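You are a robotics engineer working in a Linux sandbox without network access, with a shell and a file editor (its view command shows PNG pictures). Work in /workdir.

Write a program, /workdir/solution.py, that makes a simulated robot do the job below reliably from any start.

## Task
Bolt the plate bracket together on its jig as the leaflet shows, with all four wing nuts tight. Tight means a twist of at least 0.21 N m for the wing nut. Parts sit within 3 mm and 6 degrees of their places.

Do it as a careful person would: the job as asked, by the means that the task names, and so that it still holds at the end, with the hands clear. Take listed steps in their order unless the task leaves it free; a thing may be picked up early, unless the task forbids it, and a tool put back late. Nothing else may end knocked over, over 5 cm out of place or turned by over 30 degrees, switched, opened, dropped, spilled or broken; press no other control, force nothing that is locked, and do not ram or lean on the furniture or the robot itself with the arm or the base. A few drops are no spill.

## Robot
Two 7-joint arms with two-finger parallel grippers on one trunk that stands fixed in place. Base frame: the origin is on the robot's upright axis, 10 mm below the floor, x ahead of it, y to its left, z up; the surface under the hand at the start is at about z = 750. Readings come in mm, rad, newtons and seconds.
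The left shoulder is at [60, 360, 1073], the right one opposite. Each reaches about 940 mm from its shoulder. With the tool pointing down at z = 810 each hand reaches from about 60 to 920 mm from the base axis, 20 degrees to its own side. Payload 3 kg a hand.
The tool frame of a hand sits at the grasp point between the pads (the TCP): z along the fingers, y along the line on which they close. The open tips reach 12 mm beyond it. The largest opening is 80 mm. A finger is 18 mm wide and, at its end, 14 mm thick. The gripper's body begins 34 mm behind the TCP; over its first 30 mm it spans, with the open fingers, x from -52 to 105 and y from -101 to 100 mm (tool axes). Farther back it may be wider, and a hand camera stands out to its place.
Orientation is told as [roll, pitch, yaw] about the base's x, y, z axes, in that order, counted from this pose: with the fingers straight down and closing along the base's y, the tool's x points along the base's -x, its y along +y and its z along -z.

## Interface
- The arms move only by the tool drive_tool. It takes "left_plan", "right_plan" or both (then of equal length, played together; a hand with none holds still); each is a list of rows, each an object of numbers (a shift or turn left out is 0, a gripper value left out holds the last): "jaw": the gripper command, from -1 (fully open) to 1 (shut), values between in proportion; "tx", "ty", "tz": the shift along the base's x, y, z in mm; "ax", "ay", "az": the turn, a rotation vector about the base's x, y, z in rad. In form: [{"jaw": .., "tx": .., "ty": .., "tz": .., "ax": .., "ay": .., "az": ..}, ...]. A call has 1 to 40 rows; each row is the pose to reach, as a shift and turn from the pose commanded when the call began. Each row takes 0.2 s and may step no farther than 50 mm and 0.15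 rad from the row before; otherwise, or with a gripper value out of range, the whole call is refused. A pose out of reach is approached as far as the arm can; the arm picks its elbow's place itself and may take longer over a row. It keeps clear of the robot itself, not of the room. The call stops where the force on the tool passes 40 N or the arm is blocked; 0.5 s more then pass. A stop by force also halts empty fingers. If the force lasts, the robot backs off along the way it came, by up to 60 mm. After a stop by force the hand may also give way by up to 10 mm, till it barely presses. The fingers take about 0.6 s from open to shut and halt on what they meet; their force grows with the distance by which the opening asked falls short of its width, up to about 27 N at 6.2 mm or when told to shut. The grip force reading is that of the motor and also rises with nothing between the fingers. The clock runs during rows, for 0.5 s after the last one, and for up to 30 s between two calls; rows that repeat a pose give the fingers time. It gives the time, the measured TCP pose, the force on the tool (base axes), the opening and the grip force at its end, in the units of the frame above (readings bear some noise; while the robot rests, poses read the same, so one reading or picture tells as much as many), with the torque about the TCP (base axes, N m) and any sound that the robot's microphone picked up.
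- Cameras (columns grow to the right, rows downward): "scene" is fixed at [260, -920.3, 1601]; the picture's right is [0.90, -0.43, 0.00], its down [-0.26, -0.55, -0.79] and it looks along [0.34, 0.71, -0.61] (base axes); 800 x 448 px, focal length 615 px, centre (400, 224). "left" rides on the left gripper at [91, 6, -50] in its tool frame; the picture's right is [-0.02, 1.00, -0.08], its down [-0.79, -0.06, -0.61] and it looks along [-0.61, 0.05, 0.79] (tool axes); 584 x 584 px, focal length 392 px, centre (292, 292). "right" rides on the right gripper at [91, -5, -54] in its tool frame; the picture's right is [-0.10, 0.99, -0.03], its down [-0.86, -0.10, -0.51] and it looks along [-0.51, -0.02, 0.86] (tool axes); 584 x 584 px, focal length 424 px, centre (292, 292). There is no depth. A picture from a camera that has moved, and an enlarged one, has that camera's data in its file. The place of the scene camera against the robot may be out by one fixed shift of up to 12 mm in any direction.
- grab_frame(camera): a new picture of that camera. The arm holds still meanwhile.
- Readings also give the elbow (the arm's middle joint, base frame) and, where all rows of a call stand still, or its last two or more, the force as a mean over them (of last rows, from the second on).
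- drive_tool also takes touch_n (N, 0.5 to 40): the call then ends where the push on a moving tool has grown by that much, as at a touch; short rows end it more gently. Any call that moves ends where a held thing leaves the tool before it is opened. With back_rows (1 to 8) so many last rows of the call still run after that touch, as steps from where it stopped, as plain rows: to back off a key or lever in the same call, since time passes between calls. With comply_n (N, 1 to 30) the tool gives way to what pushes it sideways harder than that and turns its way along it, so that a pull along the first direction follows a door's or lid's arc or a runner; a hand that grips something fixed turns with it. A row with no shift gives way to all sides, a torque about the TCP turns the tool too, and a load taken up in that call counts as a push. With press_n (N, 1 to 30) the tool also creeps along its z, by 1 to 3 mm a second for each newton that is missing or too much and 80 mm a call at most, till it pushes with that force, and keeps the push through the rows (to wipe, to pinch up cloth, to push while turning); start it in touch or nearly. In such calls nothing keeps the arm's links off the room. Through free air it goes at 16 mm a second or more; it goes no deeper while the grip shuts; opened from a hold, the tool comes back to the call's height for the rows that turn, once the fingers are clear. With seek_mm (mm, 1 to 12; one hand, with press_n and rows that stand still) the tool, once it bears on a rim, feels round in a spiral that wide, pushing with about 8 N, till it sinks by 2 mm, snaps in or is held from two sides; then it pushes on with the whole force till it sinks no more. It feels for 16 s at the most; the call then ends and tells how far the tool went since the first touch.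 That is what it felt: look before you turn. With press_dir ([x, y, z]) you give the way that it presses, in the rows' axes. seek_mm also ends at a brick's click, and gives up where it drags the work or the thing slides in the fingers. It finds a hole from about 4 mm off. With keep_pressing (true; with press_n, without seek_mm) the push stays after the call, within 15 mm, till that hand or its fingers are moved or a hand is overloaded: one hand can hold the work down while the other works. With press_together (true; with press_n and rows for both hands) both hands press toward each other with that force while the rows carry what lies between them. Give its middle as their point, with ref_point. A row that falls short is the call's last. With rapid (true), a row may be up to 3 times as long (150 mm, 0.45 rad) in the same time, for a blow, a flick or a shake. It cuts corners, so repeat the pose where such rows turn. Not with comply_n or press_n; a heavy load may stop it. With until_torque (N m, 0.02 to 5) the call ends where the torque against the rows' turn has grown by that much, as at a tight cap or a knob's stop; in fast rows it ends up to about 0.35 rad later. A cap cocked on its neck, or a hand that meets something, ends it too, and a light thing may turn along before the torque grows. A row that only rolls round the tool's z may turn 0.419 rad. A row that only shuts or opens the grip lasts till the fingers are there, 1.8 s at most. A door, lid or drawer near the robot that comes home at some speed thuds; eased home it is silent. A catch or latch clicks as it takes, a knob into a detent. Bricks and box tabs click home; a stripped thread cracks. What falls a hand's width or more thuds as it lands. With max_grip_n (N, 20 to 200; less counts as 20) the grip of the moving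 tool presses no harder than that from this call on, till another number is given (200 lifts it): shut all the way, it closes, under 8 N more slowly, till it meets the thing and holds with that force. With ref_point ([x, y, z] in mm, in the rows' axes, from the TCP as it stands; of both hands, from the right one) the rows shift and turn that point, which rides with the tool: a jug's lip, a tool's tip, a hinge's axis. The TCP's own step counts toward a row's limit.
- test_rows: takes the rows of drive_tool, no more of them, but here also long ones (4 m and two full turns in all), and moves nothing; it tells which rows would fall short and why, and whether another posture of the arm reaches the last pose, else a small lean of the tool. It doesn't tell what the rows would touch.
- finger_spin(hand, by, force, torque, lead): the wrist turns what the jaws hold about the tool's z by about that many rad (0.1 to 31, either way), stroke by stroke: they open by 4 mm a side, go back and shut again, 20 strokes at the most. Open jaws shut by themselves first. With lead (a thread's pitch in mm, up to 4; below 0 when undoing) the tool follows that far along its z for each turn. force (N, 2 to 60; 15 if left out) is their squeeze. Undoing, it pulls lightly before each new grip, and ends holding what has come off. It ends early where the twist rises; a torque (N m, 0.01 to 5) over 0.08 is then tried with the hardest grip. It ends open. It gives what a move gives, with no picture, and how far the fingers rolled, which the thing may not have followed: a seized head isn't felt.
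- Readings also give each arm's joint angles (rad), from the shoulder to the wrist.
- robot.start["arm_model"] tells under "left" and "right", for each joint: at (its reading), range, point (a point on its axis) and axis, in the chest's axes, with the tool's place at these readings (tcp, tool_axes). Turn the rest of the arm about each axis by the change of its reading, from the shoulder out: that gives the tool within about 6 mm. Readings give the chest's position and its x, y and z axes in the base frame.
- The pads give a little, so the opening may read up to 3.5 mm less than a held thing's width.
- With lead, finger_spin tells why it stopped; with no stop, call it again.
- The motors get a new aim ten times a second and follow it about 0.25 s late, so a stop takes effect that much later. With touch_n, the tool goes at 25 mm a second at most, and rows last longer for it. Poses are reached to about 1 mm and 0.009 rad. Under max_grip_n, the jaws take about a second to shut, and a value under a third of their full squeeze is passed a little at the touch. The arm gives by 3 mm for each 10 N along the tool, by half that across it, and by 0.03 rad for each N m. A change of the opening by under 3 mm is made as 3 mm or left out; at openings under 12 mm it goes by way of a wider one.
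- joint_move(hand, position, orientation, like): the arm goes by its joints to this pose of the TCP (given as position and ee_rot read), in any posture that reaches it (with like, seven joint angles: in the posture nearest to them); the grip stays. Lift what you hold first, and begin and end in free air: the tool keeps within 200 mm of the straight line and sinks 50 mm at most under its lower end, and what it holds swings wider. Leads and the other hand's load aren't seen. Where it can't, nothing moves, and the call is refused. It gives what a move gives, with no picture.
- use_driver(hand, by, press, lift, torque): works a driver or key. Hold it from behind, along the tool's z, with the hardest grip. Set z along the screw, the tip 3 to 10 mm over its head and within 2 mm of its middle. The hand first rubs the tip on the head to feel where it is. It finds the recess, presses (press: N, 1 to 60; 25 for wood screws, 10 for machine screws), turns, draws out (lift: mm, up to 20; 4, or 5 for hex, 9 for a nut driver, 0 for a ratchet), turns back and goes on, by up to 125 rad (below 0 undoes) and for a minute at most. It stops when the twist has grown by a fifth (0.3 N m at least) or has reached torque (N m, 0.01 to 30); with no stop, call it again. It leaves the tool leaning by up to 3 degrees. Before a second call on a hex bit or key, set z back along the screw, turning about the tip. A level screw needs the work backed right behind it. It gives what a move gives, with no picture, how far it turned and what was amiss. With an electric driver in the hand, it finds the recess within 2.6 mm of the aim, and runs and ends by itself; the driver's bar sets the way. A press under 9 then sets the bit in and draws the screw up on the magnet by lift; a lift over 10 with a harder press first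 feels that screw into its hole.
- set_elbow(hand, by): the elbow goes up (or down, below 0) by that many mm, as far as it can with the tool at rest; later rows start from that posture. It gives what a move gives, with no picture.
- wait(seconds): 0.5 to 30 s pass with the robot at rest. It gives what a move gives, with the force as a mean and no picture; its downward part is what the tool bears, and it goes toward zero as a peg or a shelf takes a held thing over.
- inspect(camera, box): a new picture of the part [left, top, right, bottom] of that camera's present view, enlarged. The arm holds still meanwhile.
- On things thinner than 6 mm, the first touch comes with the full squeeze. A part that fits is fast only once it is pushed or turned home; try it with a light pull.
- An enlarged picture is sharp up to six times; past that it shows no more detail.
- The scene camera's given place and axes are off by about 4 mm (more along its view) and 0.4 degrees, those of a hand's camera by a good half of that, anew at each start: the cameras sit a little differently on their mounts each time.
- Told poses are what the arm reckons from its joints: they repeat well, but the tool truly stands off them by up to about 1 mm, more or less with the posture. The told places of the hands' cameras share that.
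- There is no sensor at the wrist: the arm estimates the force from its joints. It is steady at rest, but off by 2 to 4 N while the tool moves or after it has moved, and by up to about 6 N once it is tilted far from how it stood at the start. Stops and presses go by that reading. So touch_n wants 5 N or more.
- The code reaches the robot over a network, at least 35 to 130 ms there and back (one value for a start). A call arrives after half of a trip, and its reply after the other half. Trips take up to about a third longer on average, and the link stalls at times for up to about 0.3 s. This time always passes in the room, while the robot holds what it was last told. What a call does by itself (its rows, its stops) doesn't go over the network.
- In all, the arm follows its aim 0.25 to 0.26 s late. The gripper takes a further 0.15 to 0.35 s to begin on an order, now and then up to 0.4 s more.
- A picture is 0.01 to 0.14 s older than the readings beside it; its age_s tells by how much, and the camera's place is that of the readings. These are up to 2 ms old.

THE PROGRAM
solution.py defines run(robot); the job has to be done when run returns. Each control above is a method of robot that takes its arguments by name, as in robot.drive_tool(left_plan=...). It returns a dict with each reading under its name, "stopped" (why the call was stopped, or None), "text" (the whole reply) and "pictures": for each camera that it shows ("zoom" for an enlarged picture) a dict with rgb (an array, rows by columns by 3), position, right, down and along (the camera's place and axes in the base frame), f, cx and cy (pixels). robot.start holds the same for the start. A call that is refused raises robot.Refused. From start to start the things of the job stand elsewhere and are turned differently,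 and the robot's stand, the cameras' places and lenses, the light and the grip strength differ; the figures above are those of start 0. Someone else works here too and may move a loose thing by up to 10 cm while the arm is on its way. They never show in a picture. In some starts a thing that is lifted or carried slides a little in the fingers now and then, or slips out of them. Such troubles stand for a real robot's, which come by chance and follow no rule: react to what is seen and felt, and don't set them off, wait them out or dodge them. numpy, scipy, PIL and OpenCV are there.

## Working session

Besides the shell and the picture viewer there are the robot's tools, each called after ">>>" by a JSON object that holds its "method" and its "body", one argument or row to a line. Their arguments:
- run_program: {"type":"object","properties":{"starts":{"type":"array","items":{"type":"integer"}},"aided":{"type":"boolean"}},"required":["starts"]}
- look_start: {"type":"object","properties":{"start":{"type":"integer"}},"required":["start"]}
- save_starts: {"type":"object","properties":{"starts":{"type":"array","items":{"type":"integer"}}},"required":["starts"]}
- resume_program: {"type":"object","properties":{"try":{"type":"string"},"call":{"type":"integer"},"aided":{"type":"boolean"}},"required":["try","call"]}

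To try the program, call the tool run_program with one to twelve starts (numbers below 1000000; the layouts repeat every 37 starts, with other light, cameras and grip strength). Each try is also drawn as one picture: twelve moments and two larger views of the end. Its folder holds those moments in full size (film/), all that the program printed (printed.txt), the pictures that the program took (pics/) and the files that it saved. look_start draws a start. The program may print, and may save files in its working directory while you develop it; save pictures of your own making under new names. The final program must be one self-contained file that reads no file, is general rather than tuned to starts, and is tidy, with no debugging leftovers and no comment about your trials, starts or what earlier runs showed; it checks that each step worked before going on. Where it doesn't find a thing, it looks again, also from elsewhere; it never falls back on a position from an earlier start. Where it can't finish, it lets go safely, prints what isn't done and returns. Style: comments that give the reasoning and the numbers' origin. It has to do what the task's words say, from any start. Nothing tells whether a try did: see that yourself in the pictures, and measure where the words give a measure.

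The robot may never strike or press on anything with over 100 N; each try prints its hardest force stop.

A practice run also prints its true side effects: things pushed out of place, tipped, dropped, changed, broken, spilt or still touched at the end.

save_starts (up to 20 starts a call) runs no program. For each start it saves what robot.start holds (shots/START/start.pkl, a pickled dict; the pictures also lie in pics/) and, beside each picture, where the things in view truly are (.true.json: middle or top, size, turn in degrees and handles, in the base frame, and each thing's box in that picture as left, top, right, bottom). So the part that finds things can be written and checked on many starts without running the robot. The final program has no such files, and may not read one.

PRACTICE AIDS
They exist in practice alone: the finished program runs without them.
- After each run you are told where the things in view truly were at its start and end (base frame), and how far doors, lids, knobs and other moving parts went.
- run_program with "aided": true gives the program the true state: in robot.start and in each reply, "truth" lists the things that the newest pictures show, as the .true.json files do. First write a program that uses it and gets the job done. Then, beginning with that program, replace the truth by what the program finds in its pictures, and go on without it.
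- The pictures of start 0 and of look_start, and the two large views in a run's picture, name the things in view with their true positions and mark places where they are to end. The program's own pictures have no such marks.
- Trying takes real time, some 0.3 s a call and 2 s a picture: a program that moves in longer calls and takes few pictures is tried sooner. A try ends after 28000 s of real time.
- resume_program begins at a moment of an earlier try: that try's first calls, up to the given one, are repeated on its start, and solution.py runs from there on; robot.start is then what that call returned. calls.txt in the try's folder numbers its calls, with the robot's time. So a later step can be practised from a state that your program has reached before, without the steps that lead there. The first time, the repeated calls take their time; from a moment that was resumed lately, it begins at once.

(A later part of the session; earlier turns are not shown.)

```bash
cd /workdir && cat src/f_bench.py
```

```text
# ---------------------------------------------------------------------------
# What lies where on the bench.
# ---------------------------------------------------------------------------

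FRINGE = np.ones((11, 11), np.uint8)  # a known thing's edges may lie 5 px outside its outline
SHEET_FACE = grid(100, 4) * (0.25, 1, 1)  # points all over a sheet's underside


def drawn_in(points):
    """A part's points, moved 2 mm toward its middle as seen from above: it may touch what stands beside it."""
    return points - 2 * unit((points - points.mean(0)) * (1, 1, 0))


class Relief:
    """The height of the topmost thing over each square mm of the table."""

    SIZE = (1400, 2000)
    CORNER = np.array([0, -900])

    def __init__(self, table, things):
        self.heights = np.full(self.SIZE, table, np.float32)
        self.widened = {0: self.heights}
        for shape, pose in things:
            for solid, (normals, offsets) in zip(shape.solids, shape.planes):
                outline = apply(pose, np.vstack(solid))[:, :2] - self.CORNER
                low = np.floor(outline.min(0)).astype(int)
                mask = np.zeros(np.ceil(outline.max(0)).astype(int) - low + 1, np.uint8)
                cv2.fillConvexPoly(mask, cv2.convexHull(np.round(outline - low)[:, ::-1].astype(np.int32)), 1)
                cells = np.argwhere(mask) + low
                normals = normals @ pose[:3, :3].T
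                upper = normals[:, 2] > 0.2
                normals, offsets = normals[upper], offsets[upper] + normals[upper] @ pose[:3, 3]
                tops = ((offsets - (cells + self.CORNER) @ normals[:, :2].T) / normals[:, 2]).min(1)
                cells = tuple(np.clip(cells, 0, np.array(self.SIZE) - 1).T)
                self.heights[cells] = np.maximum(self.heights[cells], tops)

    def under(self, points, margin=0):
        """The greatest height within the margin (mm) of each point."""
        if margin not in self.widened:
            disc = cv2.getStructuringElement(cv2.MORPH_ELLIPSE, (2 * margin + 1,) * 2)
            self.widened[margin] = cv2.dilate(self.heights, disc)
        cells = (np.asarray(points)[..., :2] - self.CORNER + 0.5).astype(int)
        return self.widened[margin].take(cells @ (self.SIZE[1], 1), mode="clip")

    def clearance(self, points, margin):
        return np.min(points[:, 2] - self.under(points, margin))

    def drop(self, points, eye):
        """One view leaves a thing's distance open: the shift along the line of sight that brings it
        to bear on what lies under its middle."""
        shifts = np.outer(np.arange(-70, 70, 0.5), unit(points.mean(0) - eye))
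        moved = np.vstack([np.r_[points[:, :2].mean(0), points[:, 2].min()], points]) + shifts[:, None]
        sunk = moved[..., 2] < self.under(moved)
        free = np.flatnonzero(~sunk[:sunk[:, 0].argmax()].any(1))
        return shifts[free[-1]] if len(free) else np.zeros(3)

    def landed(self, shape, pose, eye):
        return shift(self.drop(drawn_in(apply(pose, shape.points[::5])), eye)) @ pose

    def laid(self, sheet_pose):
        """How a sheet comes to lie there: in the plane above all things that puts its middle lowest."""
        level = placed(turn(0, 0, heading(sheet_pose[:3, 1]) - np.pi / 2), sheet_pose[:3, 3])
        heights = self.under(apply(level, SHEET_FACE))
        rise_x, rise_y, level[2, 3] = linprog(UP, -(SHEET_FACE + UP), -heights, bounds=(None, None)).x
        return level @ aligning(UP, (-rise_x, -rise_y, 1))


class Bench:
    def __init__(self, board, leaflet_pose):
        self.level, self.leaflet = board[2, 3], leaflet_pose
        self.loose, self.fitted = [], []
        self.last_loss, self.searched = apply(board, (-60, -400, 0)), False  # a search starts among the pegs
        self.fruitless = False  # the last search left a part unfound, so the next follows fainter clues
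        self.lay_board(board)

    def lay_board(self, board):
        self.board = board
        self.fixtures = [(JIG, board), (LEAFLET, self.leaflet)] + [
            (shape, board @ pose) for shape, poses in ((PEG, PEGS), (WOOD_RING, WOOD_RINGS), (REST, RESTS))
            for pose in poses]
        self.bare = self.relief([])
        self.overhead = Relief(self.level + BRACKET_TOP, [(LEAFLET, self.leaflet)])

    def parts(self, without=None):
        return [part for part in self.loose + self.fitted if part is not without]

    def things(self, parts):
        return self.fixtures + [(part.shape, part.pose) for part in parts]

    def relief(self, parts):
        return Relief(self.level + TABLE, [(BOARD, self.board)] + self.things(parts))

    def ground(self, without=None):
        """The relief of all that a part may lie on."""
        return self.relief([part for part in self.parts(without) if part.kind in SHEETS])

    def missing(self, kinds):
        return [kind for kind in kinds if sum(part.kind is kind for part in self.parts()) < kind.count]

    def topmost(self, part):
        """The part itself or, if it is a sheet that others have fallen onto, the highest of those."""
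        back = inverse(part.pose)
        above = [other for other in self.loose if other is not part and part.kind in SHEETS and part.shape.hides(
            apply(back @ other.pose, other.shape.points), apply(back, part.middle - 1e4 * UP)).sum() > 5]
        return max(above, key=lambda other: (other.kind not in SHEETS, other.middle[2]), default=part)

    def beside(self, part, reach):
        """The loose parts within so many mm of a part, the nearest first."""
        gaps = {other: part.shape.distance(apply(inverse(part.pose) @ other.pose, other.shape.points)).min()
                for other in self.loose if other is not part}
        return [other for other in sorted(gaps, key=gaps.get) if gaps[other] < reach]

    def skyline(self, part):
        """What a part is carried over. A small one goes low, so that it can't bounce far if it slips:
        over all that is known, and everywhere over a loose part's height, as someone may move one."""
        if part.kind in SHEETS:
            return self.overhead
        tallest = BOLT if len(self.fitted) < BOLT.count else NUT
        return Relief(self.level + tallest.height + 3, [(BRACKET, self.board)] + self.things(self.parts(part)))

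    def on_table(self, points):
        x, y, _ = apply(inverse(self.board), points).T
        return (x > TABLE_EDGE) & (np.abs(y) < TABLE_END)

    def on_jig(self, part):
        x, y, _ = apply(inverse(self.board) @ part.pose, part.shape.points).T
        return np.any((np.abs(x) < 40) & (np.abs(y) < 115))

    def holds(self, part):
        """Whether a part is on the table, and not one of those drawn on the leaflet."""
        x, y, _ = apply(inverse(self.leaflet), part.middle)
        return self.on_table(part.middle) and (x < 0 or abs(y) > LEAFLET.corners[:, 1].max())

    def settle(self, part, pose):
        """Note a part's measured pose: either end up if both are alike, and on what
        bears it. Gives False if that pose lies sunk in the ground or in a fitted sheet, and so can't be."""
        if part.kind not in (BOLT, NUT) and pose[2, 2] < 0:
            pose = pose @ about(part.shape.middle, turn(np.pi, 0, 0))
        gap = self.ground(part).clearance(apply(pose, part.shape.corners), 0)
        part.pose = shift(0, 0, -gap) @ pose if abs(gap) < 2 else pose
        points = drawn_in(apply(pose, SHEET_FACE if part.kind in SHEETS else part.shape.corners))
        return np.mean(points[:, 2] < self.bare.under(points) - 2.5) < 0.15 and all(
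            np.linalg.norm(other.middle - apply(pose, part.shape.middle)) > 2.4  # on one another they are 4 mm apart
            for other in self.fitted if other.kind in SHEETS)

    def add(self, part):
        """Note a newly seen part, unless a known one fills its place."""
        if not part.among(self.parts()):
            self.settle(part, part.pose)
            self.loose.append(part)

    def strike(self, part):
        """Forget a part that isn't where it was."""
        (self.fitted if part in self.fitted else self.loose).remove(part)
        self.last_loss, self.searched = part.middle, False

    def unexplained(self, view):
        """The view without the edges of the known things."""
        known, label, lines = np.zeros((3, *view.rgb.shape[:2]), np.uint8)
        directions = np.round(view.edge_pixels[1] * 12 / np.pi).astype(int) % 12
        for shape, pose in [(BOARD, self.board)] + self.things(self.parts()) + view.screens:
            bears = shape in (BOARD, JIG, REST, PLATE.shape, LINER.shape)
            view.fill(known, shape.solids[bears:], pose)
            if bears:  # a part may lie on these and across their edges: only the edges that run their way are left out
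                lines |= np.take_along_axis(view.traced(shape, pose, 3.5), directions[None], 0)[0]
        view.fill(label, [[LABEL]], self.board)
        if label.any():  # its print is black
            known |= label & (view.rgb.max(2) < 0.4 * np.percentile(view.rgb.max(2)[label > 0], 80))
        return view.masked(lines | cv2.dilate(known, FRINGE))

    def clue(self, view, examined):
        """The most marked new place where the view has edges of no known thing that run
        in more than one direction (shadows of long things run in one), or None."""
        edges = self.unexplained(view).strong_edges
        edges[edges] = self.on_table(view.on_level(np.argwhere(edges)[:, ::-1], self.level + TABLE))
        scale = 1 / view.pixel_size(view.on_level(np.array(edges.shape) / 2, self.level))
        angle = view.edge_pixels[1]
        total, cosine, sine = (cv2.GaussianBlur((edges * weight).astype(np.float32), (0, 0), 7 * scale) * scale
                               for weight in (1, np.cos(2 * angle), np.sin(2 * angle)))
        crossing = total - np.hypot(cosine, sine)  # mm of edge for each square mm; a part has 0.06 or more
        crossing[crossing < 0.7 * cv2.dilate(crossing, np.ones((int(24 * scale),) * 2, np.uint8))] = 0
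        for place in examined:
            cv2.circle(crossing, view.project(place).clip(-9999, 9999).astype(int).tolist(), int(17 * scale), 0, -1)
        place = view.on_level(cv2.minMaxLoc(crossing)[3], self.level + 8)
        if crossing.max() < (0.012 if self.fruitless else 0.025):
            return None
        return place + self.ground().drop(place[None] - 8 * UP, view.eye - 8 * UP)

    def identify(self, view, place, kinds):
        """The small part that best explains the edges at a place, if any does."""
        ground, relief, pixel = self.ground(), self.relief(self.parts()), view.project(place)
        level, screened = np.median(ground.under(place + grid(15, 5))), np.zeros(view.rgb.shape[:2], np.uint8)
        for screen, screen_pose in view.screens:
            view.fill(screened, screen.solids, screen_pose)
        view = view.masked(cv2.dilate(screened, FRINGE))

        def match(kind, attitudes, span):
            shape, doubt = kind.shape, (3, 3, 1, span, span, 0.2)
            spots = view.on_level(pixel, level + np.array([apply(pose, shape.middle)[2:] for pose in attitudes]))
            guesses = [shift(x, y, level) @ pose for (x, y, _), pose in zip(spots, attitudes)]
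            pose, support = search([view], shape, guesses, grid(max(15, shape.radius), 1), doubt)
            if support > FAINT:
                pose, support = tumble([view], shape, ground.landed(shape, pose, view.eye), doubt, (span,))
            part = Part(kind, ground.landed(shape, pose, view.eye), support, view.eye)
            propped = kind.rests_level(pose, 20) or np.ptp(relief.under(part.middle + ring(shape.radius, 0))) > 1
            possible = propped and self.holds(part) and not part.among(self.fitted)
            return [part] if support > SEEN and possible and view.allows(shape, pose) else []

        found = [part for kind in kinds for attitudes in (kind.standing, kind.lying) if attitudes
                 for part in match(kind, attitudes, 0.12)]
        if not any(part.certain for part in found) and np.ptp(relief.under(place + grid(24, 3))) > 1:
            found += [part for kind in self.missing(kinds) or kinds for part in match(kind, kind.leaning, 0.25)]
        # A washer's edges are a part of a spacer's: weigh by their length. A nut seldom balances on its wings.
        return max(found, default=None, key=lambda part: (part.support - 0.4 - 0.08 * (tilt(part.pose) > 150 * DEG))
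                   * len(part.shape.edges(part.pose, view.eye)[0]))

    def identify_sheet(self, view, place):
        """The best fit of a missing plate or liner within 200 mm of a place, if there is any."""
        view, doubt, found = self.unexplained(view), (5, 5, 2, 0.03, 0.03, 0.1), []
        # On its rests, on the board, fallen across other things, or leaning on them with one long edge down.
        for level, slant in ((REST_TOP, 0), (0, 0), (30, 0), (50, 0), (16, 35), (24, 60), (28, 80)):
            guesses = [shift(*place[:2], self.level + level) @ turn(0, 0, yaw * DEG) @ turn(0, slant * DEG, 0)
                       for yaw in range(0, 360 if slant else 180, 3)]
            pose, support = search([view], LINER.shape, guesses, grid(200, 4), doubt, 2.5)
            if support < SURE:
                pose, support = tumble([view], LINER.shape, pose, (5, 5, 8, 0.2, 0.2, 0.1), (0.4, 0.1))
            slots = fit([view], SLOTS, pose @ shift(0, 0, 1), (1, 1, 1, 0.01, 0.01, 0.01))
            kind, pose = (PLATE, slots[0]) if slots[1] > HINTED else (LINER, pose)
            part = Part(kind, *fit([view], kind.shape, pose, doubt, 3), view.eye)
            if part.support > SEEN and self.missing([kind]) and self.holds(part) and not part.among(self.parts()):
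                found.append(part)
                if part.certain:
                    break
        return max(found, key=lambda part: part.support, default=None)
```

```bash
cd /workdir && cat src/g_plan.py
```

```text
# ---------------------------------------------------------------------------
# Choosing how to take a part and where to put it. Costs are 0 for what is
# easy and grow by about 1 with each thing that is close to failing.
# ---------------------------------------------------------------------------

FIT, STAND, SHIFT = "fit", "stand up", "shift"
WING_EDGES = np.array([(15.0, 0, 9.2), (7.7, 0, 13.4)])  # facing points on the two long edges of a wing
WING_PADS = np.array([3.0, 0, 5.2])  # from there to the pads' middles, so that they clear the hub by 3 mm
PLAY = 4.0  # between each open finger and the part
DODGES = ([(0, 0, 0)], [(0, 0, cant) for cant in (5, 9, 13, 18, 24)],  # tried in turn; see grips
          list(itertools.product((-7, -4, 4, 7), (0,), (0, 18))),
          list(itertools.product((-3, 0, 3), (-14, 14), (0, 18))))
LEANS = [np.eye(4)] + [turn(yaw[:3, 0] * lean * DEG) for lean in (15, 30) for yaw in YAWS[::6]]
Pinch = collections.namedtuple("Pinch", "ends bite leans uses risk pads", defaults=[0, 0])
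Grip = collections.namedtuple("Grip", "cost arm tool width opening uses")
Move = collections.namedtuple("Move", "cost part grip use")
Nudge = collections.namedtuple("Nudge", "arm tool way press")


def pinches(part):
    """The ways to take a part: the two points that the pads meet, how far past them the
    fingertips should reach, the leans (degrees) about that line, what it is good for, a
    cost for its risk, and how far from those points the pads' middles are to be."""
    kind, pose = part.kind, part.pose
    wide = (0, 6, -6, 13, -13, 22, -22, 32, -32)

    def across(z, width, direction):
        return apply(pose, (0, 0, z)) + np.outer((-0.5, 0.5), width * direction)

    if kind in SHEETS:
        edges = across(kind.height / 2, 56, pose[:3, 0])
        faces = across(kind.height / 2, kind.height, pose[:3, 2]) + 21 * np.sign(pose[2, 0]) * pose[:3, 0]  # if on edge
        return [Pinch(ends + along * pose[:3, 1], 7 if kind is PLATE else 4, wide[:5],
                      (SHIFT,) if along or ends is faces else (FIT, SHIFT))
                for along in range(-88, 89, 22) for ends in (edges, faces)]
    if kind is NUT:
        tips, hub = across(11.8, 32.2, pose[:3, 0]), Pinch(across(4, 13, pose[:3, 1]), 3, wide, (SHIFT,))
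        if part.upright:
            return [Pinch(tips, 7, (0,), (FIT, SHIFT)), Pinch(tips, 7, wide[1:], (SHIFT,)), hub]
        # On its hub's side a nut rolls till one tip touches the board, and that tip may slip under
        # the finger. The raised wing, taken across its nearly parallel edges, is the safer hold.
        risk = 3 if abs(pose[2, 2]) < 0.3 else 0
        found = [Pinch(tips, 14, (0,), (STAND,), risk), Pinch(tips, 7, wide, (SHIFT,), risk), hub]
        for side in (1, -1):
            wing = pose @ np.diag([side, side, 1, 1])
            edges = Pinch(apply(wing, WING_EDGES), 7, (0, -8, -14), (STAND, SHIFT), 2 * (wing[2, 0] < -0.1),
                          wing[:3, :3] @ WING_PADS)
            found += [edges, edges._replace(leans=wide[3:], uses=(SHIFT,)),
                      Pinch(across(8.2, 16.5, pose[:3, 2]) + 7 * wing[:3, 0], 6, wide, (SHIFT,), 1)]
        return found
    if part.upright:
        z, width, bite = {BOLT: (32, 6, 7), SPACER: (10, 18, 6), WASHER: (0.8, 18, 3)}[kind]
        return [Pinch(across(z, width, yaw[:3, 0]), bite, wide, (FIT, SHIFT)) for yaw in YAWS[:12]]
    side = unit(np.cross(pose[:3, 2], UP))
    if kind is BOLT:
        return [Pinch(across(28, 6, side), 6, (-24, -28, -32), (STAND,))] + [
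            Pinch(across(z, width, direction), 5, wide, (SHIFT,)) for z, width, direction
            in ((18, 6, side), (30, 6, side), (2, 11.5, side), (BOLT_LENGTH / 2, BOLT_LENGTH, pose[:3, 2]))]
    return [Pinch(across(8, 18, side), 7, wide, (STAND, SHIFT)), Pinch(across(8, 16, pose[:3, 2]), 5, wide, (SHIFT,))]


def crowding(relief, tool, fingers):
    """The cost of how near the hand comes to other things."""
    gap = relief.clearance(apply(tool, BODY_SKIN), 6)
    if gap < 2:
        return np.inf
    return np.interp(gap, (2, 10), (1, 0)) + 0.4 * sum(relief.clearance(fingers, margin) < -1 for margin in (3, 6))


def within_reach(arm, tool):
    """The cost of a pose and the pose, leaned outward by the few degrees that the pads
    forgive if the arm can't take it otherwise."""
    for lean in range(8):
        axis = np.cross(unit((tool[:3, 3] - arm.shoulder) * (1, 1, 0)), UP)
        pose = about(tool[:3, 3], turn(axis * lean * DEG)) @ tool if lean else tool
        strain = arm.strain(pose)
        if np.isfinite(strain) or not 760 < np.linalg.norm((tool[:3, 3] - arm.shoulder)[:2]) < 960:
            break
    return strain + 0.5 * lean, pose


def grips(part, arms, relief, dodges, wanted=(FIT, STAND, SHIFT)):
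    """The grips in which the arms can take a part, the best first. To get at a part that lies
    against or across something, a dodge moves the pads sideways (mm), turns them (degrees),
    or cants the hand along with the part's slope (by up to so many degrees)."""
    found = []
    for pinch, flip, play, dodge in itertools.product(pinches(part), (1, -1), (PLAY, PLAY / 2), dodges):
        offset, skew, cant = np.multiply(dodge, (1, DEG, DEG))
        line = flip * (pinch.ends[1] - pinch.ends[0])
        slope = np.arcsin(unit(line)[2])
        cant = np.clip(slope, -cant, cant)
        if abs(slope - cant) > 32 * DEG:  # steeper than friction holds
            continue
        width = np.linalg.norm(line) * np.cos(slope - cant)
        depth = pinch.bite + width / 2 * np.tan(abs(slope - cant)) - FINGERTIP
        # Openings under 14 mm can't be set directly, and a sheet's face may slant between the fingers.
        opening = max(30 if part.kind in SHEETS else 14, round(width + 2 * play))
        sweep = np.vstack([finger_skin(round(width)), finger_skin(opening)])
        square = (shift(pinch.ends.mean(0) + pinch.pads)
                  @ turn(0, 0, heading(line) + skew - np.pi / 2) @ turn(cant, 0, 0))
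        # Stood up the other way round, a part would tip the camera into the board.
        backward = part.kind is not SPACER and square[:3, 0] @ part.pose[:3, 2] > 0.2
        uses = [use for use in pinch.uses if use in wanted and (use == SHIFT or not any(dodge))
                and not (use == STAND and backward)]
        for lean, arm in itertools.product(pinch.leans if uses else (), arms):
            # On a leaning pad the low corner reaches deepest; what is stood up sticks out foot first.
            aside = 0 if part.upright else 4 if lean < -15 else -4 if lean > 15 or pinch.uses == (STAND,) else 0
            strain, tool = within_reach(arm, square @ turn(0, lean * DEG, 0) @ DOWN @ shift(offset - aside, 0, depth))
            if np.isinf(strain):
                continue
            # The fingertips may just touch what the part lies on.
            tool[2, 3] += max(0, -0.8 - relief.clearance(apply(tool, sweep), round(play / 2)))
            ends = apply(inverse(tool), pinch.ends)
            bite = min(FINGERTIP - ends[:, 2].max(), ends[:, 2].min() - PAD_TOP - 2, PAD - np.abs(ends[:, 0]).max())
            if bite < 1.1:  # a shutting finger would ride up on the part
                continue
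            cost = (pinch.risk + strain + crowding(relief, tool, apply(tool, sweep))
                    + np.interp(bite, (0.7, 3), (1.5, 0)) + np.interp(abs(slope - cant) / DEG, (20, 32), (0, 4))
                    + (PLAY - play) / 2 + (abs(lean) / 20 if part.upright or STAND not in pinch.uses else 0)
                    + np.interp(np.linalg.norm(pinch.ends.mean(0) - part.middle), (20, 90), (0, 2))
                    + sum(np.linalg.norm(tool - failed) < 3 and tool[:3, 0] @ failed[:3, 0] > 0.9
                          for failed in part.failed_grips) ** 2)
            if np.isfinite(cost):
                found.append(Grip(cost, arm, tool, width, opening, uses))
    return sorted(found, key=lambda grip: grip.cost)


class Planner:
    """Plans for one part, whose seat is a pose in the board's frame."""

    def __init__(self, bench, arms, part, seat, others=None):
        self.bench, self.arms, self.part, self.seat = bench, arms, part, seat
        self.relief = bench.relief(bench.parts(without=part) if others is None else others)

    def spots(self):
        """Free places to set the part down, with costs, for an arm that can then fit it."""
        board, kind = self.bench.board, self.part.kind
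        goal = apply(board, self.seat[:3, 3])
        fitter = min(self.arms, key=lambda arm: np.linalg.norm(goal - arm.shoulder))
        if kind is WASHER:  # on a rest its rim stands free for the fingers
            points, radii = [apply(board @ rest, (x, 0, REST_TOP)) for rest in RESTS for x in (-7, 7)], (12, 30)
        else:
            points, radii = apply(board, grid(380, 20)), (22, 44)
        free = self.relief.heights < points[0][2] + 0.5
        if kind is not WASHER:
            free &= self.relief.heights > self.bench.level - 0.5
        room = cv2.distanceTransform(free.astype(np.uint8), cv2.DIST_L2, 3)
        spots = []
        for point in points:
            radius = room[tuple((point[:2] - Relief.CORNER).astype(int))]
            cost = np.interp(radius, radii, (2, 0), left=np.inf) + within_reach(fitter, fitter.posed(point))[0]
            if np.isfinite(cost):
                spots.append((cost + np.linalg.norm(point - (goal + self.part.middle) / 2) / 500, point))
        return sorted(spots, key=lambda spot: spot[0])

    def fittings(self, arm, hold):
        """Poses of the tool that bring the part onto its seat; a nut with the wrist wound back for a long turn."""
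        kind, seat = self.part.kind, self.bench.board @ self.seat
        if kind is NUT:
            return [(0, seat @ turn(0, 0, arm.wound_back - arm.attitude(seat @ inverse(hold))[1]) @ inverse(hold))]
        return [(0, seat @ yaw @ inverse(hold)) for yaw in YAWS[::24 // kind.fold]]

    def set_downs(self, arm, tool, hold, use):
        """Poses of the tool that set the part down: level as it was taken, or tipped about
        the fingers' line toward upright. The hand's body stops that tipping near 55 degrees;
        the part falls the rest of the way by itself, if it is well short of the angle at
        which it would topple back: 47 degrees for a nut or spacer, 18 for a bolt."""
        kind = self.part.kind
        if kind in SHEETS:
            poses = [self.bench.board @ cradle @ yaw for cradle in CRADLES for yaw in YAWS[::12]]
            slant = rotvec(aligning(-hold[2, :3], UP))  # in the fingers; the hand may have no room to level all of it
            free = [pose for pose in poses if self.relief.clearance(apply(pose, SHEET_FACE), 6) > -1]
            lift = 24 * np.linalg.norm(slant)  # which keeps the low side over the rests' ends
            return [(2 * share, shift(0, 0, 0.5 + share * lift) @ pose @ turn(share * slant) @ inverse(hold))
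                    for share in (0, 0.3, 0.6) for pose in free]
        tips = [(1, np.eye(4))]
        if self.part.upright:
            tips.append((0, aligning((tool @ hold)[:3, 2], UP)))
        if use == STAND:
            axis = (tool @ hold)[:3, 2] * (np.sign(hold[0, 2]) if kind is SPACER else 1)
            whole = np.arctan2(abs(np.cross(axis, UP) @ tool[:3, 1]), axis[2])
            most = (9 if kind is BOLT else 38) * DEG
            tips = [turn(tool[:3, 1] * (whole - short)) for short in np.linspace(0.2, 1, 9) * most]
            shares = [np.arccos(tip[2, :3] @ axis) / most for tip in tips]
            tips = [(3 * share ** 3, tip) for share, tip in zip(shares, tips) if 0.35 < share < 1.01]
            # From upside down a nut takes several goes, by way of the other attitudes in which it rests.
            tips += [(2 + steady, turn(tool[:3, 1] * (whole - steady - 4 * DEG)))
                     for steady in set(kind.steady_tilts) if 0 < steady < np.arccos(axis[2]) - 20 * DEG]
        options = []
        for extra, tip in tips:
            for yaw in YAWS[::2]:
                pose = kind.resting(yaw @ tip @ tool @ hold)
                # Lying with its foot away from the robot, a part is easiest to stand up.
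                askew = 0 if use == STAND or self.part.upright else 1 + pose[0, 2]
                options.append((extra + askew, pose @ inverse(hold)))
        least = 60 if use == SHIFT and self.part.staged else 0  # where it lies now has proved no good
        spots = [(cost, point) for cost, point in self.spots if np.linalg.norm((point - arm.shoulder)[:2]) < 810
                 and np.linalg.norm(point - self.part.middle) > least][:60]
        return ((cost + extra, shift(point + 0.5 * UP) @ pose) for (cost, point), (extra, pose)
                in sorted(itertools.product(spots, options), key=lambda pair: pair[0][0] + pair[1][0]))

    def release(self, grip, hold, use, bound=np.inf):
        """The cost and the tool's pose of the best place to let go, if it costs less than the bound."""
        if use == FIT and self.seat[1, 3] not in grip.arm.stations and len(grip.arm.stations) < len(STATIONS):
            return np.inf, None
        sweep = np.vstack([finger_skin(round(grip.width)), finger_skin(round(grip.width + 2 * PLAY))])
        best = np.inf, None
        options = self.fittings(grip.arm, hold) if use == FIT else self.set_downs(grip.arm, grip.tool, hold, use)
        for cost, tool in options:
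            if cost > min(bound, best[0]) - 0.1:
                break
            strain, tool = within_reach(grip.arm, tool) if use == FIT else (grip.arm.strain(tool), tool)
            if cost + strain >= min(bound, best[0]):
                continue
            fall = max(0, 0.5 - self.relief.clearance(apply(tool, sweep), 1))
            if fall > 5:
                continue
            tool = shift(0, 0, fall) @ tool
            swing = abs(grip.arm.attitude(tool)[1] - grip.arm.attitude(grip.tool)[1])
            cost += strain + fall / 5 + swing / 20 + crowding(self.relief, tool, apply(tool, sweep))
            if cost < min(bound, best[0]) and use == SHIFT and self.part.kind is BOLT and not self.part.upright:
                # To stand a bolt up the hand leans, and its camera then needs room low over the board.
                cost += 3 * (not grips(Part(BOLT, tool @ hold, 1), self.arms, self.relief, DODGES[0], [STAND]))
            if cost < min(bound, best[0]):
                best = cost, tool
        return best

    def move(self, arms, uses):
        """The best next move with the part: the one that gets on with the job, unless
        setting it down at a better place first makes that much easier."""
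        part, best = self.part, Move(np.inf, self.part, None, None)
        for dodges in DODGES:
            options = grips(part, arms, self.relief, dodges, uses)
            for use, grip in itertools.product(uses, options):
                detour = 0 if use != SHIFT else 20 if part.staged else 3
                if use in grip.uses and detour + grip.cost < best.cost - 0.3:
                    hold = inverse(grip.tool) @ part.pose
                    cost = detour + grip.cost + self.release(grip, hold, use, best.cost - detour - grip.cost)[0]
                    if cost < best.cost:
                        best = Move(cost, part, grip, use)
            if best.cost < 7:
                break
        return best

    def slides(self, least):
        """Free paths for the part to slide on: first the shortest to where it can be taken, then the longest."""
        part, paths = self.part, []
        points = apply(part.pose, part.shape.points[::3])
        for length, yaw in itertools.product((20, 40, 70, 110), YAWS[::6 if part.kind in SHEETS else 2]):
            way = (turn(0, 0, heading(part.pose[:3, 1])) @ yaw)[:3, 0] * length
            path = np.linspace(0 * way, way, 1 + length // 3)
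            # It may graze things by 2 mm, and go on lying under what it lies under now.
            beneath = np.min([self.relief.under(points + path[:, None] + aside) for aside in ring(2.5, 0, 4)], 0)
            sunk = points[:, 2] + 2 < beneath
            if np.mean(sunk & ~sunk[0], 1).max() < 0.01 and self.bench.on_table(points + way).all():
                pose = shift(path[-3]) @ part.pose  # the fingers start a little behind it
                moved = Part(part.kind, self.relief.laid(pose) if part.kind in SHEETS else pose, part.support)
                costs = [grip.cost for grip in grips(moved, self.arms, self.relief, DODGES[0] + DODGES[1])]
                from_jig = np.linalg.norm(moved.middle - self.bench.board[:3, 3])
                rank = min(costs) + length / 30 if costs and length >= least else 30 - (length + from_jig) / 60
                paths.append((rank, path))
        return [path for _, path in sorted(paths, key=lambda entry: entry[0])]

    def pushes(self, own, path):
        """Poses of the shut fingers squarely behind the part, as low as the path allows."""
        part, ahead = self.part, turn(0, 0, heading(path[-1]))
        for lean, aside, yaw in itertools.product(LEANS, (0, 3, -3, 6, -6, 9, -9), YAWS[::6]):
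            tool = shift(part.middle + aside * ahead[:3, 1]) @ lean @ ahead @ yaw @ DOWN
            tool[:2, 3] -= FINGERTIP * tool[:2, 2]
            while own.clearance(apply(tool, SHUT_TIPS), 4) < 0:
                tool = shift(-ahead[:3, 0]) @ tool
            tool[2, 3] += 0.3 - self.relief.clearance(np.vstack(apply(tool, finger_skin(0)) + path[:, None]), 2)
            if apply(tool, SHUT_TIPS)[:, 2].min() > self.bench.level + SOCKET_TOP:  # grazing the stack would tip it
                tool[2, 3] += 2.5
            tips = apply(tool, SHUT_TIPS)
            if np.percentile(own.under(tips + 14 * ahead[:3, 0]) - tips[:, 2], 90) > 2.5:
                yield tool, None

    def drags(self, own):
        """Poses of the shut fingers on top of the part, those that bear nearest to its middle first.
        Not for what may lie on the stack: 1 N on its edge tips it."""
        part, asides, found = self.part, grid(24, 2), []
        for lean, yaw in itertools.product(LEANS, YAWS) if own.heights.max() < self.bench.level + SOCKET_TOP else ():
            tool = placed(self.bench.board, part.middle) @ lean @ yaw @ DOWN @ shift(0, 0, -FINGERTIP)
            tips, fingers = (apply(tool, points) + asides[:, None] for points in (SHUT_TIPS, finger_skin(0)))
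            sunk = own.under(tips) - tips[..., 2]
            lifts = sunk.max(1)
            borne = sunk > lifts[:, None] - 0.5
            free = (borne.sum(1) > 1) & (lifts > (self.relief.under(fingers, 2) - fingers[..., 2]).max(1) + 0.5)
            contacts = np.mean(tips - part.middle, 1, where=borne[..., None])
            costs = np.where(free, np.hypot(*contacts.T[:2]) + np.hypot(*asides.T[:2]) / 5 + 10 * tilt(lean), np.inf)
            if free.any():
                found.append((costs.min(), shift((asides + np.outer(lifts, UP))[costs.argmin()]) @ tool))
        return [(tool, 5) for _, tool in sorted(found, key=lambda entry: entry[0])]

    def nudge(self, least):
        """Where the fingers can't get round the part, a push or a drag that touches nothing else."""
        own, fingers = Relief(0, [(self.part.shape, self.part.pose)]), finger_skin(0)
        drags = self.drags(own)
        for path in self.slides(least):
            for tool, press in itertools.chain(self.pushes(own, path), drags):
                poses = [shift(step) @ tool for step in path]
                arm = min(self.arms, key=lambda arm: arm.strain(poses[0]) + arm.strain(poses[-1]))
                if all(arm.strain(pose) + crowding(self.relief, pose, apply(pose, fingers)) < 3
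                       and self.relief.clearance(apply(pose, fingers), 2) > 0 for pose in poses):
                    return Nudge(arm, tool, path[-1], press)
        return None
```

```bash
cd /workdir && cat src/h_look.py
```

```text
# ---------------------------------------------------------------------------
# Moving about and looking. One arm works while the other waits aside.
# ---------------------------------------------------------------------------

class Lookout:
    def __init__(self, robot):
        self.arms = [Arm(robot, "left"), Arm(robot, "right")]
        self.out = set(self.arms)  # the arms that aren't parked
        self.surveyed = collections.defaultdict(list)  # for each tile of the table, where it was seen from
        # Until the jig is found, only the table's height is known (the task gives it to 10 mm).
        self.bench = Bench(shift(700, 0, 765), shift(1000, 0, 765))

    def nearest_arm(self, point):
        return min(self.arms, key=lambda arm: np.linalg.norm(point - arm.shoulder) - 150 * (arm in self.out))

    def aloft(self, arm, pose):
        """The pose, raised till the hand and its load clear all things by 6 mm."""
        relief = arm.skyline if arm.load else self.bench.overhead
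        return shift(0, 0, max(0, 6 - relief.clearance(apply(pose, arm.outline()), 10))) @ pose

    def travel(self, arm, goal, opening=None):
        """Go to above a pose, turning the way that keeps the wrist within its range."""
        for other in self.out - {arm}:
            self.park(other)
        self.cruise(arm, goal, opening)
        if not arm.reached(arm.aim) or arm.twisted:
            self.park(arm)
            self.cruise(arm, goal, opening)
            if not arm.reached(arm.aim):
                raise Setback(f"the {arm.side} arm fell short of a pose")

    def cruise(self, arm, goal, opening=None):
        def leg(start, end):  # each a point, a lean and a roll
            way = end - start
            swing = np.linalg.norm(way[3:] + (0, 0, 0, arm.bearing(end[:3]) - arm.bearing(start[:3])))
            rows = int(1 + max(np.linalg.norm(way[:3]) / 40, swing / 0.125))
            poses = [arm.posed(step[:3], step[3:6], step[6]) for step in np.linspace(start, end, 2 * rows + 1)]
            # The arm cuts corners, so it rises a row and a half ahead of what it has to clear.
            lifts = maximum_filter1d([(self.aloft(arm, pose) - pose)[2, 3] for pose in poses], 7)
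            ending = [self.aloft(arm, poses[-1])] if lifts[-1] > 0.5 else []
            return [shift(0, 0, lift) @ pose for lift, pose in zip(lifts[::2], poses[::2])] + ending

        self.out.add(arm)
        here, there = (np.r_[self.aloft(arm, pose)[:3, 3], np.append(*arm.attitude(pose))] for pose in (arm.aim, goal))
        path = leg(here, there)
        if not all(np.isfinite(arm.strain(pose)) for pose in path[1:-1]):  # try standing the hand up midway
            midway = (here + there) / 2 * (1, 1, 1, 0, 0, 0, 1)
            path = min(path, leg(here, midway) + leg(midway, there)[1:],
                       key=lambda poses: sum(np.isinf(arm.strain(pose)) for pose in poses))
        if stopped := arm.drive(path, opening, rest=2):
            raise Setback(f"the {arm.side} arm was stopped on its way: {stopped}")

    def park(self, arm):
        """Go aside and up. There a twisted arm has room to swing back."""
        x, y, _ = arm.shoulder
        pose = arm.posed(np.array([x + 380, 1.6 * y, self.bench.level + 260]))
        self.cruise(arm, pose)
        if not arm.reached(pose):  # caught at its joints' limits, it comes free only in small steps of the joints
            for joints in np.linspace(arm.joints, arm.easy_posture, 8)[1:]:
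                arm.swing(self.aloft(arm, arm.tool_at(joints)), joints)
            self.cruise(arm, pose)
        if not arm.reached(pose):
            raise Setback(f"the {arm.side} arm can't be brought aside")
        if abs(arm.joints[2]) > 0.8:
            arm.swing(pose, arm.easy_posture)
        self.out.discard(arm)

    def viewpoints(self, arm, point, depth, leans=(0, 15, 30), angles=(15, 30, 42)):
        """Poses of the tool, with costs, whose camera sees a point that lies the depth
        beyond the TCP. The tool leans outward; the angles are those of the line of sight."""
        eye, found = arm.mount[:3, 3], []
        for lean, roll, angle in itertools.product(leans, YAWS[::2], angles):
            pose = (shift(point) @ turn(0, 0, arm.bearing(point)) @ turn(0, -lean * DEG, 0) @ roll @ DOWN
                    @ shift((depth - eye[2]) * np.tan(angle * DEG) - eye[0], 0, -depth))
            cost = arm.strain(pose) + abs(lean) / 50
            if np.isfinite(cost) and self.aloft(arm, pose)[2, 3] < pose[2, 3] + 1:
                found.append((cost, pose))
        return found

    def go_to_see(self, arm, points, depth, earlier=(), part=None, **limits):
        """Go where the camera has the points in free sight, from another side than the earlier eyes."""
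        middle = np.mean(points, 0)
        things = [(shape, inverse(pose)) for shape, pose in self.bench.things(self.bench.parts(without=part))
                  if np.linalg.norm(apply(pose, shape.middle) - middle) < shape.radius + 50]
        things.append((BOARD, inverse(self.bench.board)))

        def drawback(option):
            cost, pose = option
            eye = apply(pose, arm.mount[:3, 3])
            sight = unit(eye - middle)
            hidden = np.any([shape.hides(apply(back, points), apply(back, eye)) for shape, back in things], 0)
            apart = min([np.arccos(min(1, sight @ unit(other - middle))) for other in earlier], default=np.pi)
            return (cost + arm.effort(pose) / 4 + 6 * hidden.mean() + np.interp(sight[2], (0.5, 0.8), (2, 0))
                    + np.interp(apart / DEG, (0, 25, 40), (6, 1, 0)))

        options = self.viewpoints(arm, middle, depth, **limits) or self.viewpoints(arm, middle, 2 * depth, **limits)
        if not options:
            raise Setback(f"the {arm.side} camera can't be brought to see a place")
        self.travel(arm, min(options, key=drawback)[1], None if arm.load else 70)

    def close_up(self, arm, points, margin, part=None):
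        """An enlarged picture that knows which of the fitted bolts and nuts block it."""
        view = arm.look(points, margin)
        view.screens += [(other.shape, other.pose) for other in self.bench.fitted
                         if other.kind in (BOLT, NUT) and other is not part]
        return view

    def measure(self, arm, shape, guess, doubt, part=None):
        """A thing's pose from two close views, or None if it isn't within 8 mm of the guess."""
        eyes, good = [], []
        while len(good) < 2:
            if len(eyes) == len(good) + 2 + bool(good):
                return None
            middle = apply(guess, shape.middle)
            # One view leaves the distance open: the next is searched along that line of sight.
            earlier = good[0].eye if good else part and part.eye
            shifts = [] if good else [grid(8, 0.8)]
            if earlier is not None:
                shifts.append(np.outer(np.arange(-25, 25, 0.5), unit(earlier - middle)))
            self.go_to_see(arm, (apply(guess, shape.corners[::4]) + middle) / 2 + 2 * UP, 95 + shape.radius, eyes, part)
            views = good + [self.close_up(arm, apply(guess, shape.corners), 16, part)]
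            eyes.append(views[-1].eye)
            guesses = [about(middle, turn(0, 0, share * doubt[5] + end)) @ guess for share in (0, -0.5, 0.5, -1, 1)
                       for end in (0, np.pi)[:1 + shape.ragged(guess)]]  # a bolt's ends are easily mistaken
            leeway = np.multiply(doubt, (1, 1, 1 if good else 0.3, 1, 1, 1))
            pose, support = search(views, shape, guesses, np.vstack(shifts), leeway)
            if part and FAINT < support < SURE:
                spans = (0.15,) if part.kind.rests_level(guess) and support > SEEN else (0.5, 0.15)
                pose, support = tumble(views, shape, pose, leeway, spans)
            if support > SEEN and views[-1].support(shape, pose) > SEEN:
                guess, good = pose, views
        return fit(good, shape, guess, doubt, 1)[0]

    def locate(self, arm, part):
        """Measure where a loose part lies. If it is gone, it is struck off the list."""
        lean = 0.03 if tilt(part.pose) < 3 * DEG else 0.2
        yaw = 0.03 if part.kind in SHEETS else 0.2
        if part.kind is BOLT and part.upright and self.bench.on_jig(part):
            yaw = 24 * DEG  # five guesses then cover every turn of its head
        doubt = (3, 3, 3, lean, lean, yaw)
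        pose, part.eye = self.measure(arm, part.shape, part.pose, doubt, part), None
        if pose is None or not self.bench.settle(part, pose):
            self.bench.strike(part)
            raise Setback(f"no {part.kind.name} is where one was seen")

    def calibrate(self, arm, shape, guess):
        """Correct the camera's mount by six views of a landmark; gives the middle of its top."""
        point = apply(guess, shape.middle)
        options = [pose for cost, pose in self.viewpoints(arm, point, 120, (-25, -10, 5, 20, 35)) if cost < 1.4]

        def difference(one, other):  # leans count most: only they show the error along the tool
            return (np.linalg.norm(one[:3, 0] - other[:3, 0]) + 2.5 * np.linalg.norm(one[:3, 2] - other[:3, 2])
                    + np.linalg.norm(apply(inverse(one), point) - apply(inverse(other), point)) / 200)

        chosen = sorted(options, key=arm.effort)[:1]
        while 0 < len(chosen) < 6:
            chosen.append(max(options, key=lambda pose: min(difference(pose, other) for other in chosen)))
        views, sightings = [], []
        for pose in sorted(chosen, key=lambda pose: arm.attitude(pose)[1]):
            self.travel(arm, pose, 70)
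            view = arm.look(point, 34)
            pose, support = search([view], shape, [guess], grid(20, 0.8), (5, 5, 2, 0.001, 0.001, 0.03))
            if support > SEEN:
                views.append(view)
                sightings.append(pose)
        if len(views) < 4:
            raise Setback(f"the {arm.side} camera didn't find its landmark")
        correction, point, misses = calibrate(views, shape, sightings)
        if np.median(np.abs(misses)) > 0.3:
            raise Setback(f"the {arm.side} camera's views of its landmark disagree")
        arm.correction = arm.correction @ correction
        return point

    def find_jig(self, arm):
        """The board's rough pose, looked for all over the table and from several places."""
        doubt = (8, 8, 4, 0.002, 0.002, 0.1)
        for x, y in ((540, 150), (540, -50), (540, 350), (440, 150), (680, 150)):
            self.travel(arm, shift(x, y, self.bench.level + 320) @ DOWN, 80)
            view = arm.look((x + 200, y, self.bench.level), 1000)
            guesses = [shift(x + 180, y, z) @ turn(0, 0, yaw * DEG) for yaw in range(-16, 17, 2) for z in (742, 756)]
            pose, support = search([view], JIG, guesses, grid(260, 4), doubt, 3, 6)
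            if support > 0.6:
                return pose
        raise Setback("the jig wasn't found")

    def find_bench(self):
        """Find the board and the leaflet, calibrate both cameras and measure the sockets."""
        left, right = self.arms
        board = self.find_jig(left)
        self.bench = Bench(board, board @ shift(110, 0, TABLE))  # the leaflet at its nearest: at the board's edge
        socket = shift(0, min(STATIONS, key=lambda y: np.linalg.norm(apply(board, (0, y, 0)) - left.shoulder)), 0)
        board[:3, 3] += self.calibrate(left, SOCKET, board @ socket) - apply(board @ socket, SOCKET_TOP * UP)
        for y in (0, 100, -60):
            self.travel(left, board @ shift(-140, y, 330) @ turn(0, -8 * DEG, 0) @ DOWN, 80)
            view = left.look(apply(board, (150, 0, 0)), 1000)
            board, _ = fit([view], JIG, board, (2, 2, 0.05, 1e-5, 1e-5, 0.1), 3)
            guesses = [board @ shift(200, 0, TABLE) @ turn(0, 0, yaw * DEG) for yaw in np.arange(-30, 30, 1.5)]
            pose, support = search([view], LEAFLET, guesses, grid(150, 3), (8, 8, 1, 0.002, 0.002, 0.1), 3)
            self.bench = Bench(board, pose if support > SEEN else board @ shift(110, 0, TABLE))
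            if support > SEEN:
                break
        self.measure_sockets(left)
        self.survey(SHEETS, apply(board, (0, 250, 0)))
        self.calibrate(right, WOOD_RING, board @ WOOD_RINGS[-1])
        self.measure_sockets(right)

    def measure_sockets(self, arm):
        """Each arm misjudges its pose by up to 1 mm, so each measures the sockets that it can reach."""
        for y in STATIONS:
            guess = self.bench.board @ shift(0, y, 0)
            distances = {other: np.linalg.norm((guess[:3, 3] - other.shoulder)[:2]) for other in self.arms}
            if arm.side == "left" or distances[arm] <= max(790, min(distances.values())):
                arm.stations[y] = self.measure(arm, SOCKET, guess, (3, 3, 1, 1e-5, 1e-5, 0.003))
                if arm.stations[y] is None:
                    raise Setback("a socket wasn't found")
        self.go_to_see(arm, apply(self.bench.board, JIG.corners[4:8]), 290, angles=(24,))
        arm.overview = arm.aim
        arm.jig_seen = self.see_jig(arm)

    def see_jig(self, arm):
        """The jig's pose from the arm's overview; the last one seen, if too much of it is covered."""
        board = self.bench.board
        view = arm.look(board[:3, 3], 200)
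        view.screens += [(part.shape, part.pose) for part in self.bench.parts()]
        for reach, yaws in ((6, (0,)), (110, range(-20, 21, 2))):
            pose, support = search([view], JIG, [board @ turn(0, 0, yaw * DEG) for yaw in yaws], grid(reach, 2),
                                   (5, 5, 4, 1e-5, 1e-5, 0.05), 2)
            if support > 0.6:  # the lens errs by up to 1 %, which the fit takes for distance
                return placed(pose, view.on_level(view.project(pose[:3, 3]), self.bench.level))
        if arm.jig_seen is None:
            raise Setback("the jig wasn't seen")
        return arm.jig_seen

    def check_jig(self, arm):
        """The board lies loose on the table, and a finger that catches on it moves it. Follow any
        move that is more than the 1 mm by which the arm's posture alone can change the view."""
        self.travel(arm, arm.overview, 70)
        motion = self.see_jig(arm) @ inverse(arm.jig_seen)
        corners = apply(self.bench.board, JIG.corners)
        if np.linalg.norm(apply(motion, corners) - corners, axis=1).max() > 1.5:
            self.bench.lay_board(motion @ self.bench.board)
            for part in self.bench.parts():
                part.pose = motion @ part.pose
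            for each in self.arms:
                each.jig_seen = motion @ each.jig_seen
                each.stations = {y: motion @ pose for y, pose in each.stations.items()}

    def survey(self, kinds, near):
        """Look over the board and the table round it, tile by tile outward from a point,
        till no part of these kinds is missing. Each survey looks from another side."""
        bench, small = self.bench, kinds is SMALL_PARTS
        half = 75 if small else 150
        middles = ([(x, y, 0) for x in (-190, -45, 100) for y in np.arange(-504, 505, 144)] if small
                   else [(-70, y, 0) for y in (250, 0, -250)])
        middles.sort(key=lambda middle: np.linalg.norm(apply(bench.board, middle) - near)
                     + 500 * (abs(middle[1]) > 400))  # those past the board's ends come last
        examined = []
        for middle in middles:
            if not bench.missing(kinds):
                return
            tile = apply(bench.board, middle + grid(half, half))
            arm = self.nearest_arm(tile[4])
            try:
                self.go_to_see(arm, tile + 30 * UP, 240 if small else 340, self.surveyed[middle][-2:], angles=(24,))
            except Setback:
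                continue
            view = arm.look(tile, 15 if small else 50)
            self.surveyed[middle].append(view.eye)
            for part in self.examine(arm, view, examined) if small else self.sheets_in(view, tile[4]):
                with contextlib.suppress(Setback):
                    self.locate(arm, part)

    def sheets_in(self, view, place):
        """Note the plates and the liner in a view. Gives the doubtful ones."""
        doubtful = []
        while self.bench.missing(SHEETS) and (part := self.bench.identify_sheet(view, place)):
            self.bench.loose.append(part)
            doubtful += [] if part.certain else [part]
        return doubtful

    def examine(self, arm, view, examined):
        """Note the washers on the pegs, and enlarge each other place that may hold a part. Gives the doubtful ones."""
        bench, doubtful = self.bench, []
        for peg in PEGS if bench.missing([WASHER]) else ():
            guess = bench.board @ peg @ shift(0, 0, PEG_TOP)
            if view.shows(apply(guess, WASHER.shape.corners)).all():
                pose, support = search([view], WASHER.shape, [guess], grid(4, 1), (3, 3, 0.5, 0.01, 0.01, 0.01))
                if support > SEEN:
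                    bench.add(Part(WASHER, pose, support, view.eye))
        kinds = [kind for kind in SMALL_PARTS if sum(part.kind is kind for part in bench.fitted) < kind.count]
        while (doubtful or bench.missing(kinds)) and (place := bench.clue(view, examined)) is not None:
            examined.append(place)
            close_up = self.close_up(arm, place, 40)
            if part := bench.identify(close_up, place, kinds):
                bench.add(part)
                if not part.certain and part in bench.loose:
                    doubtful.append(part)
        return doubtful
```

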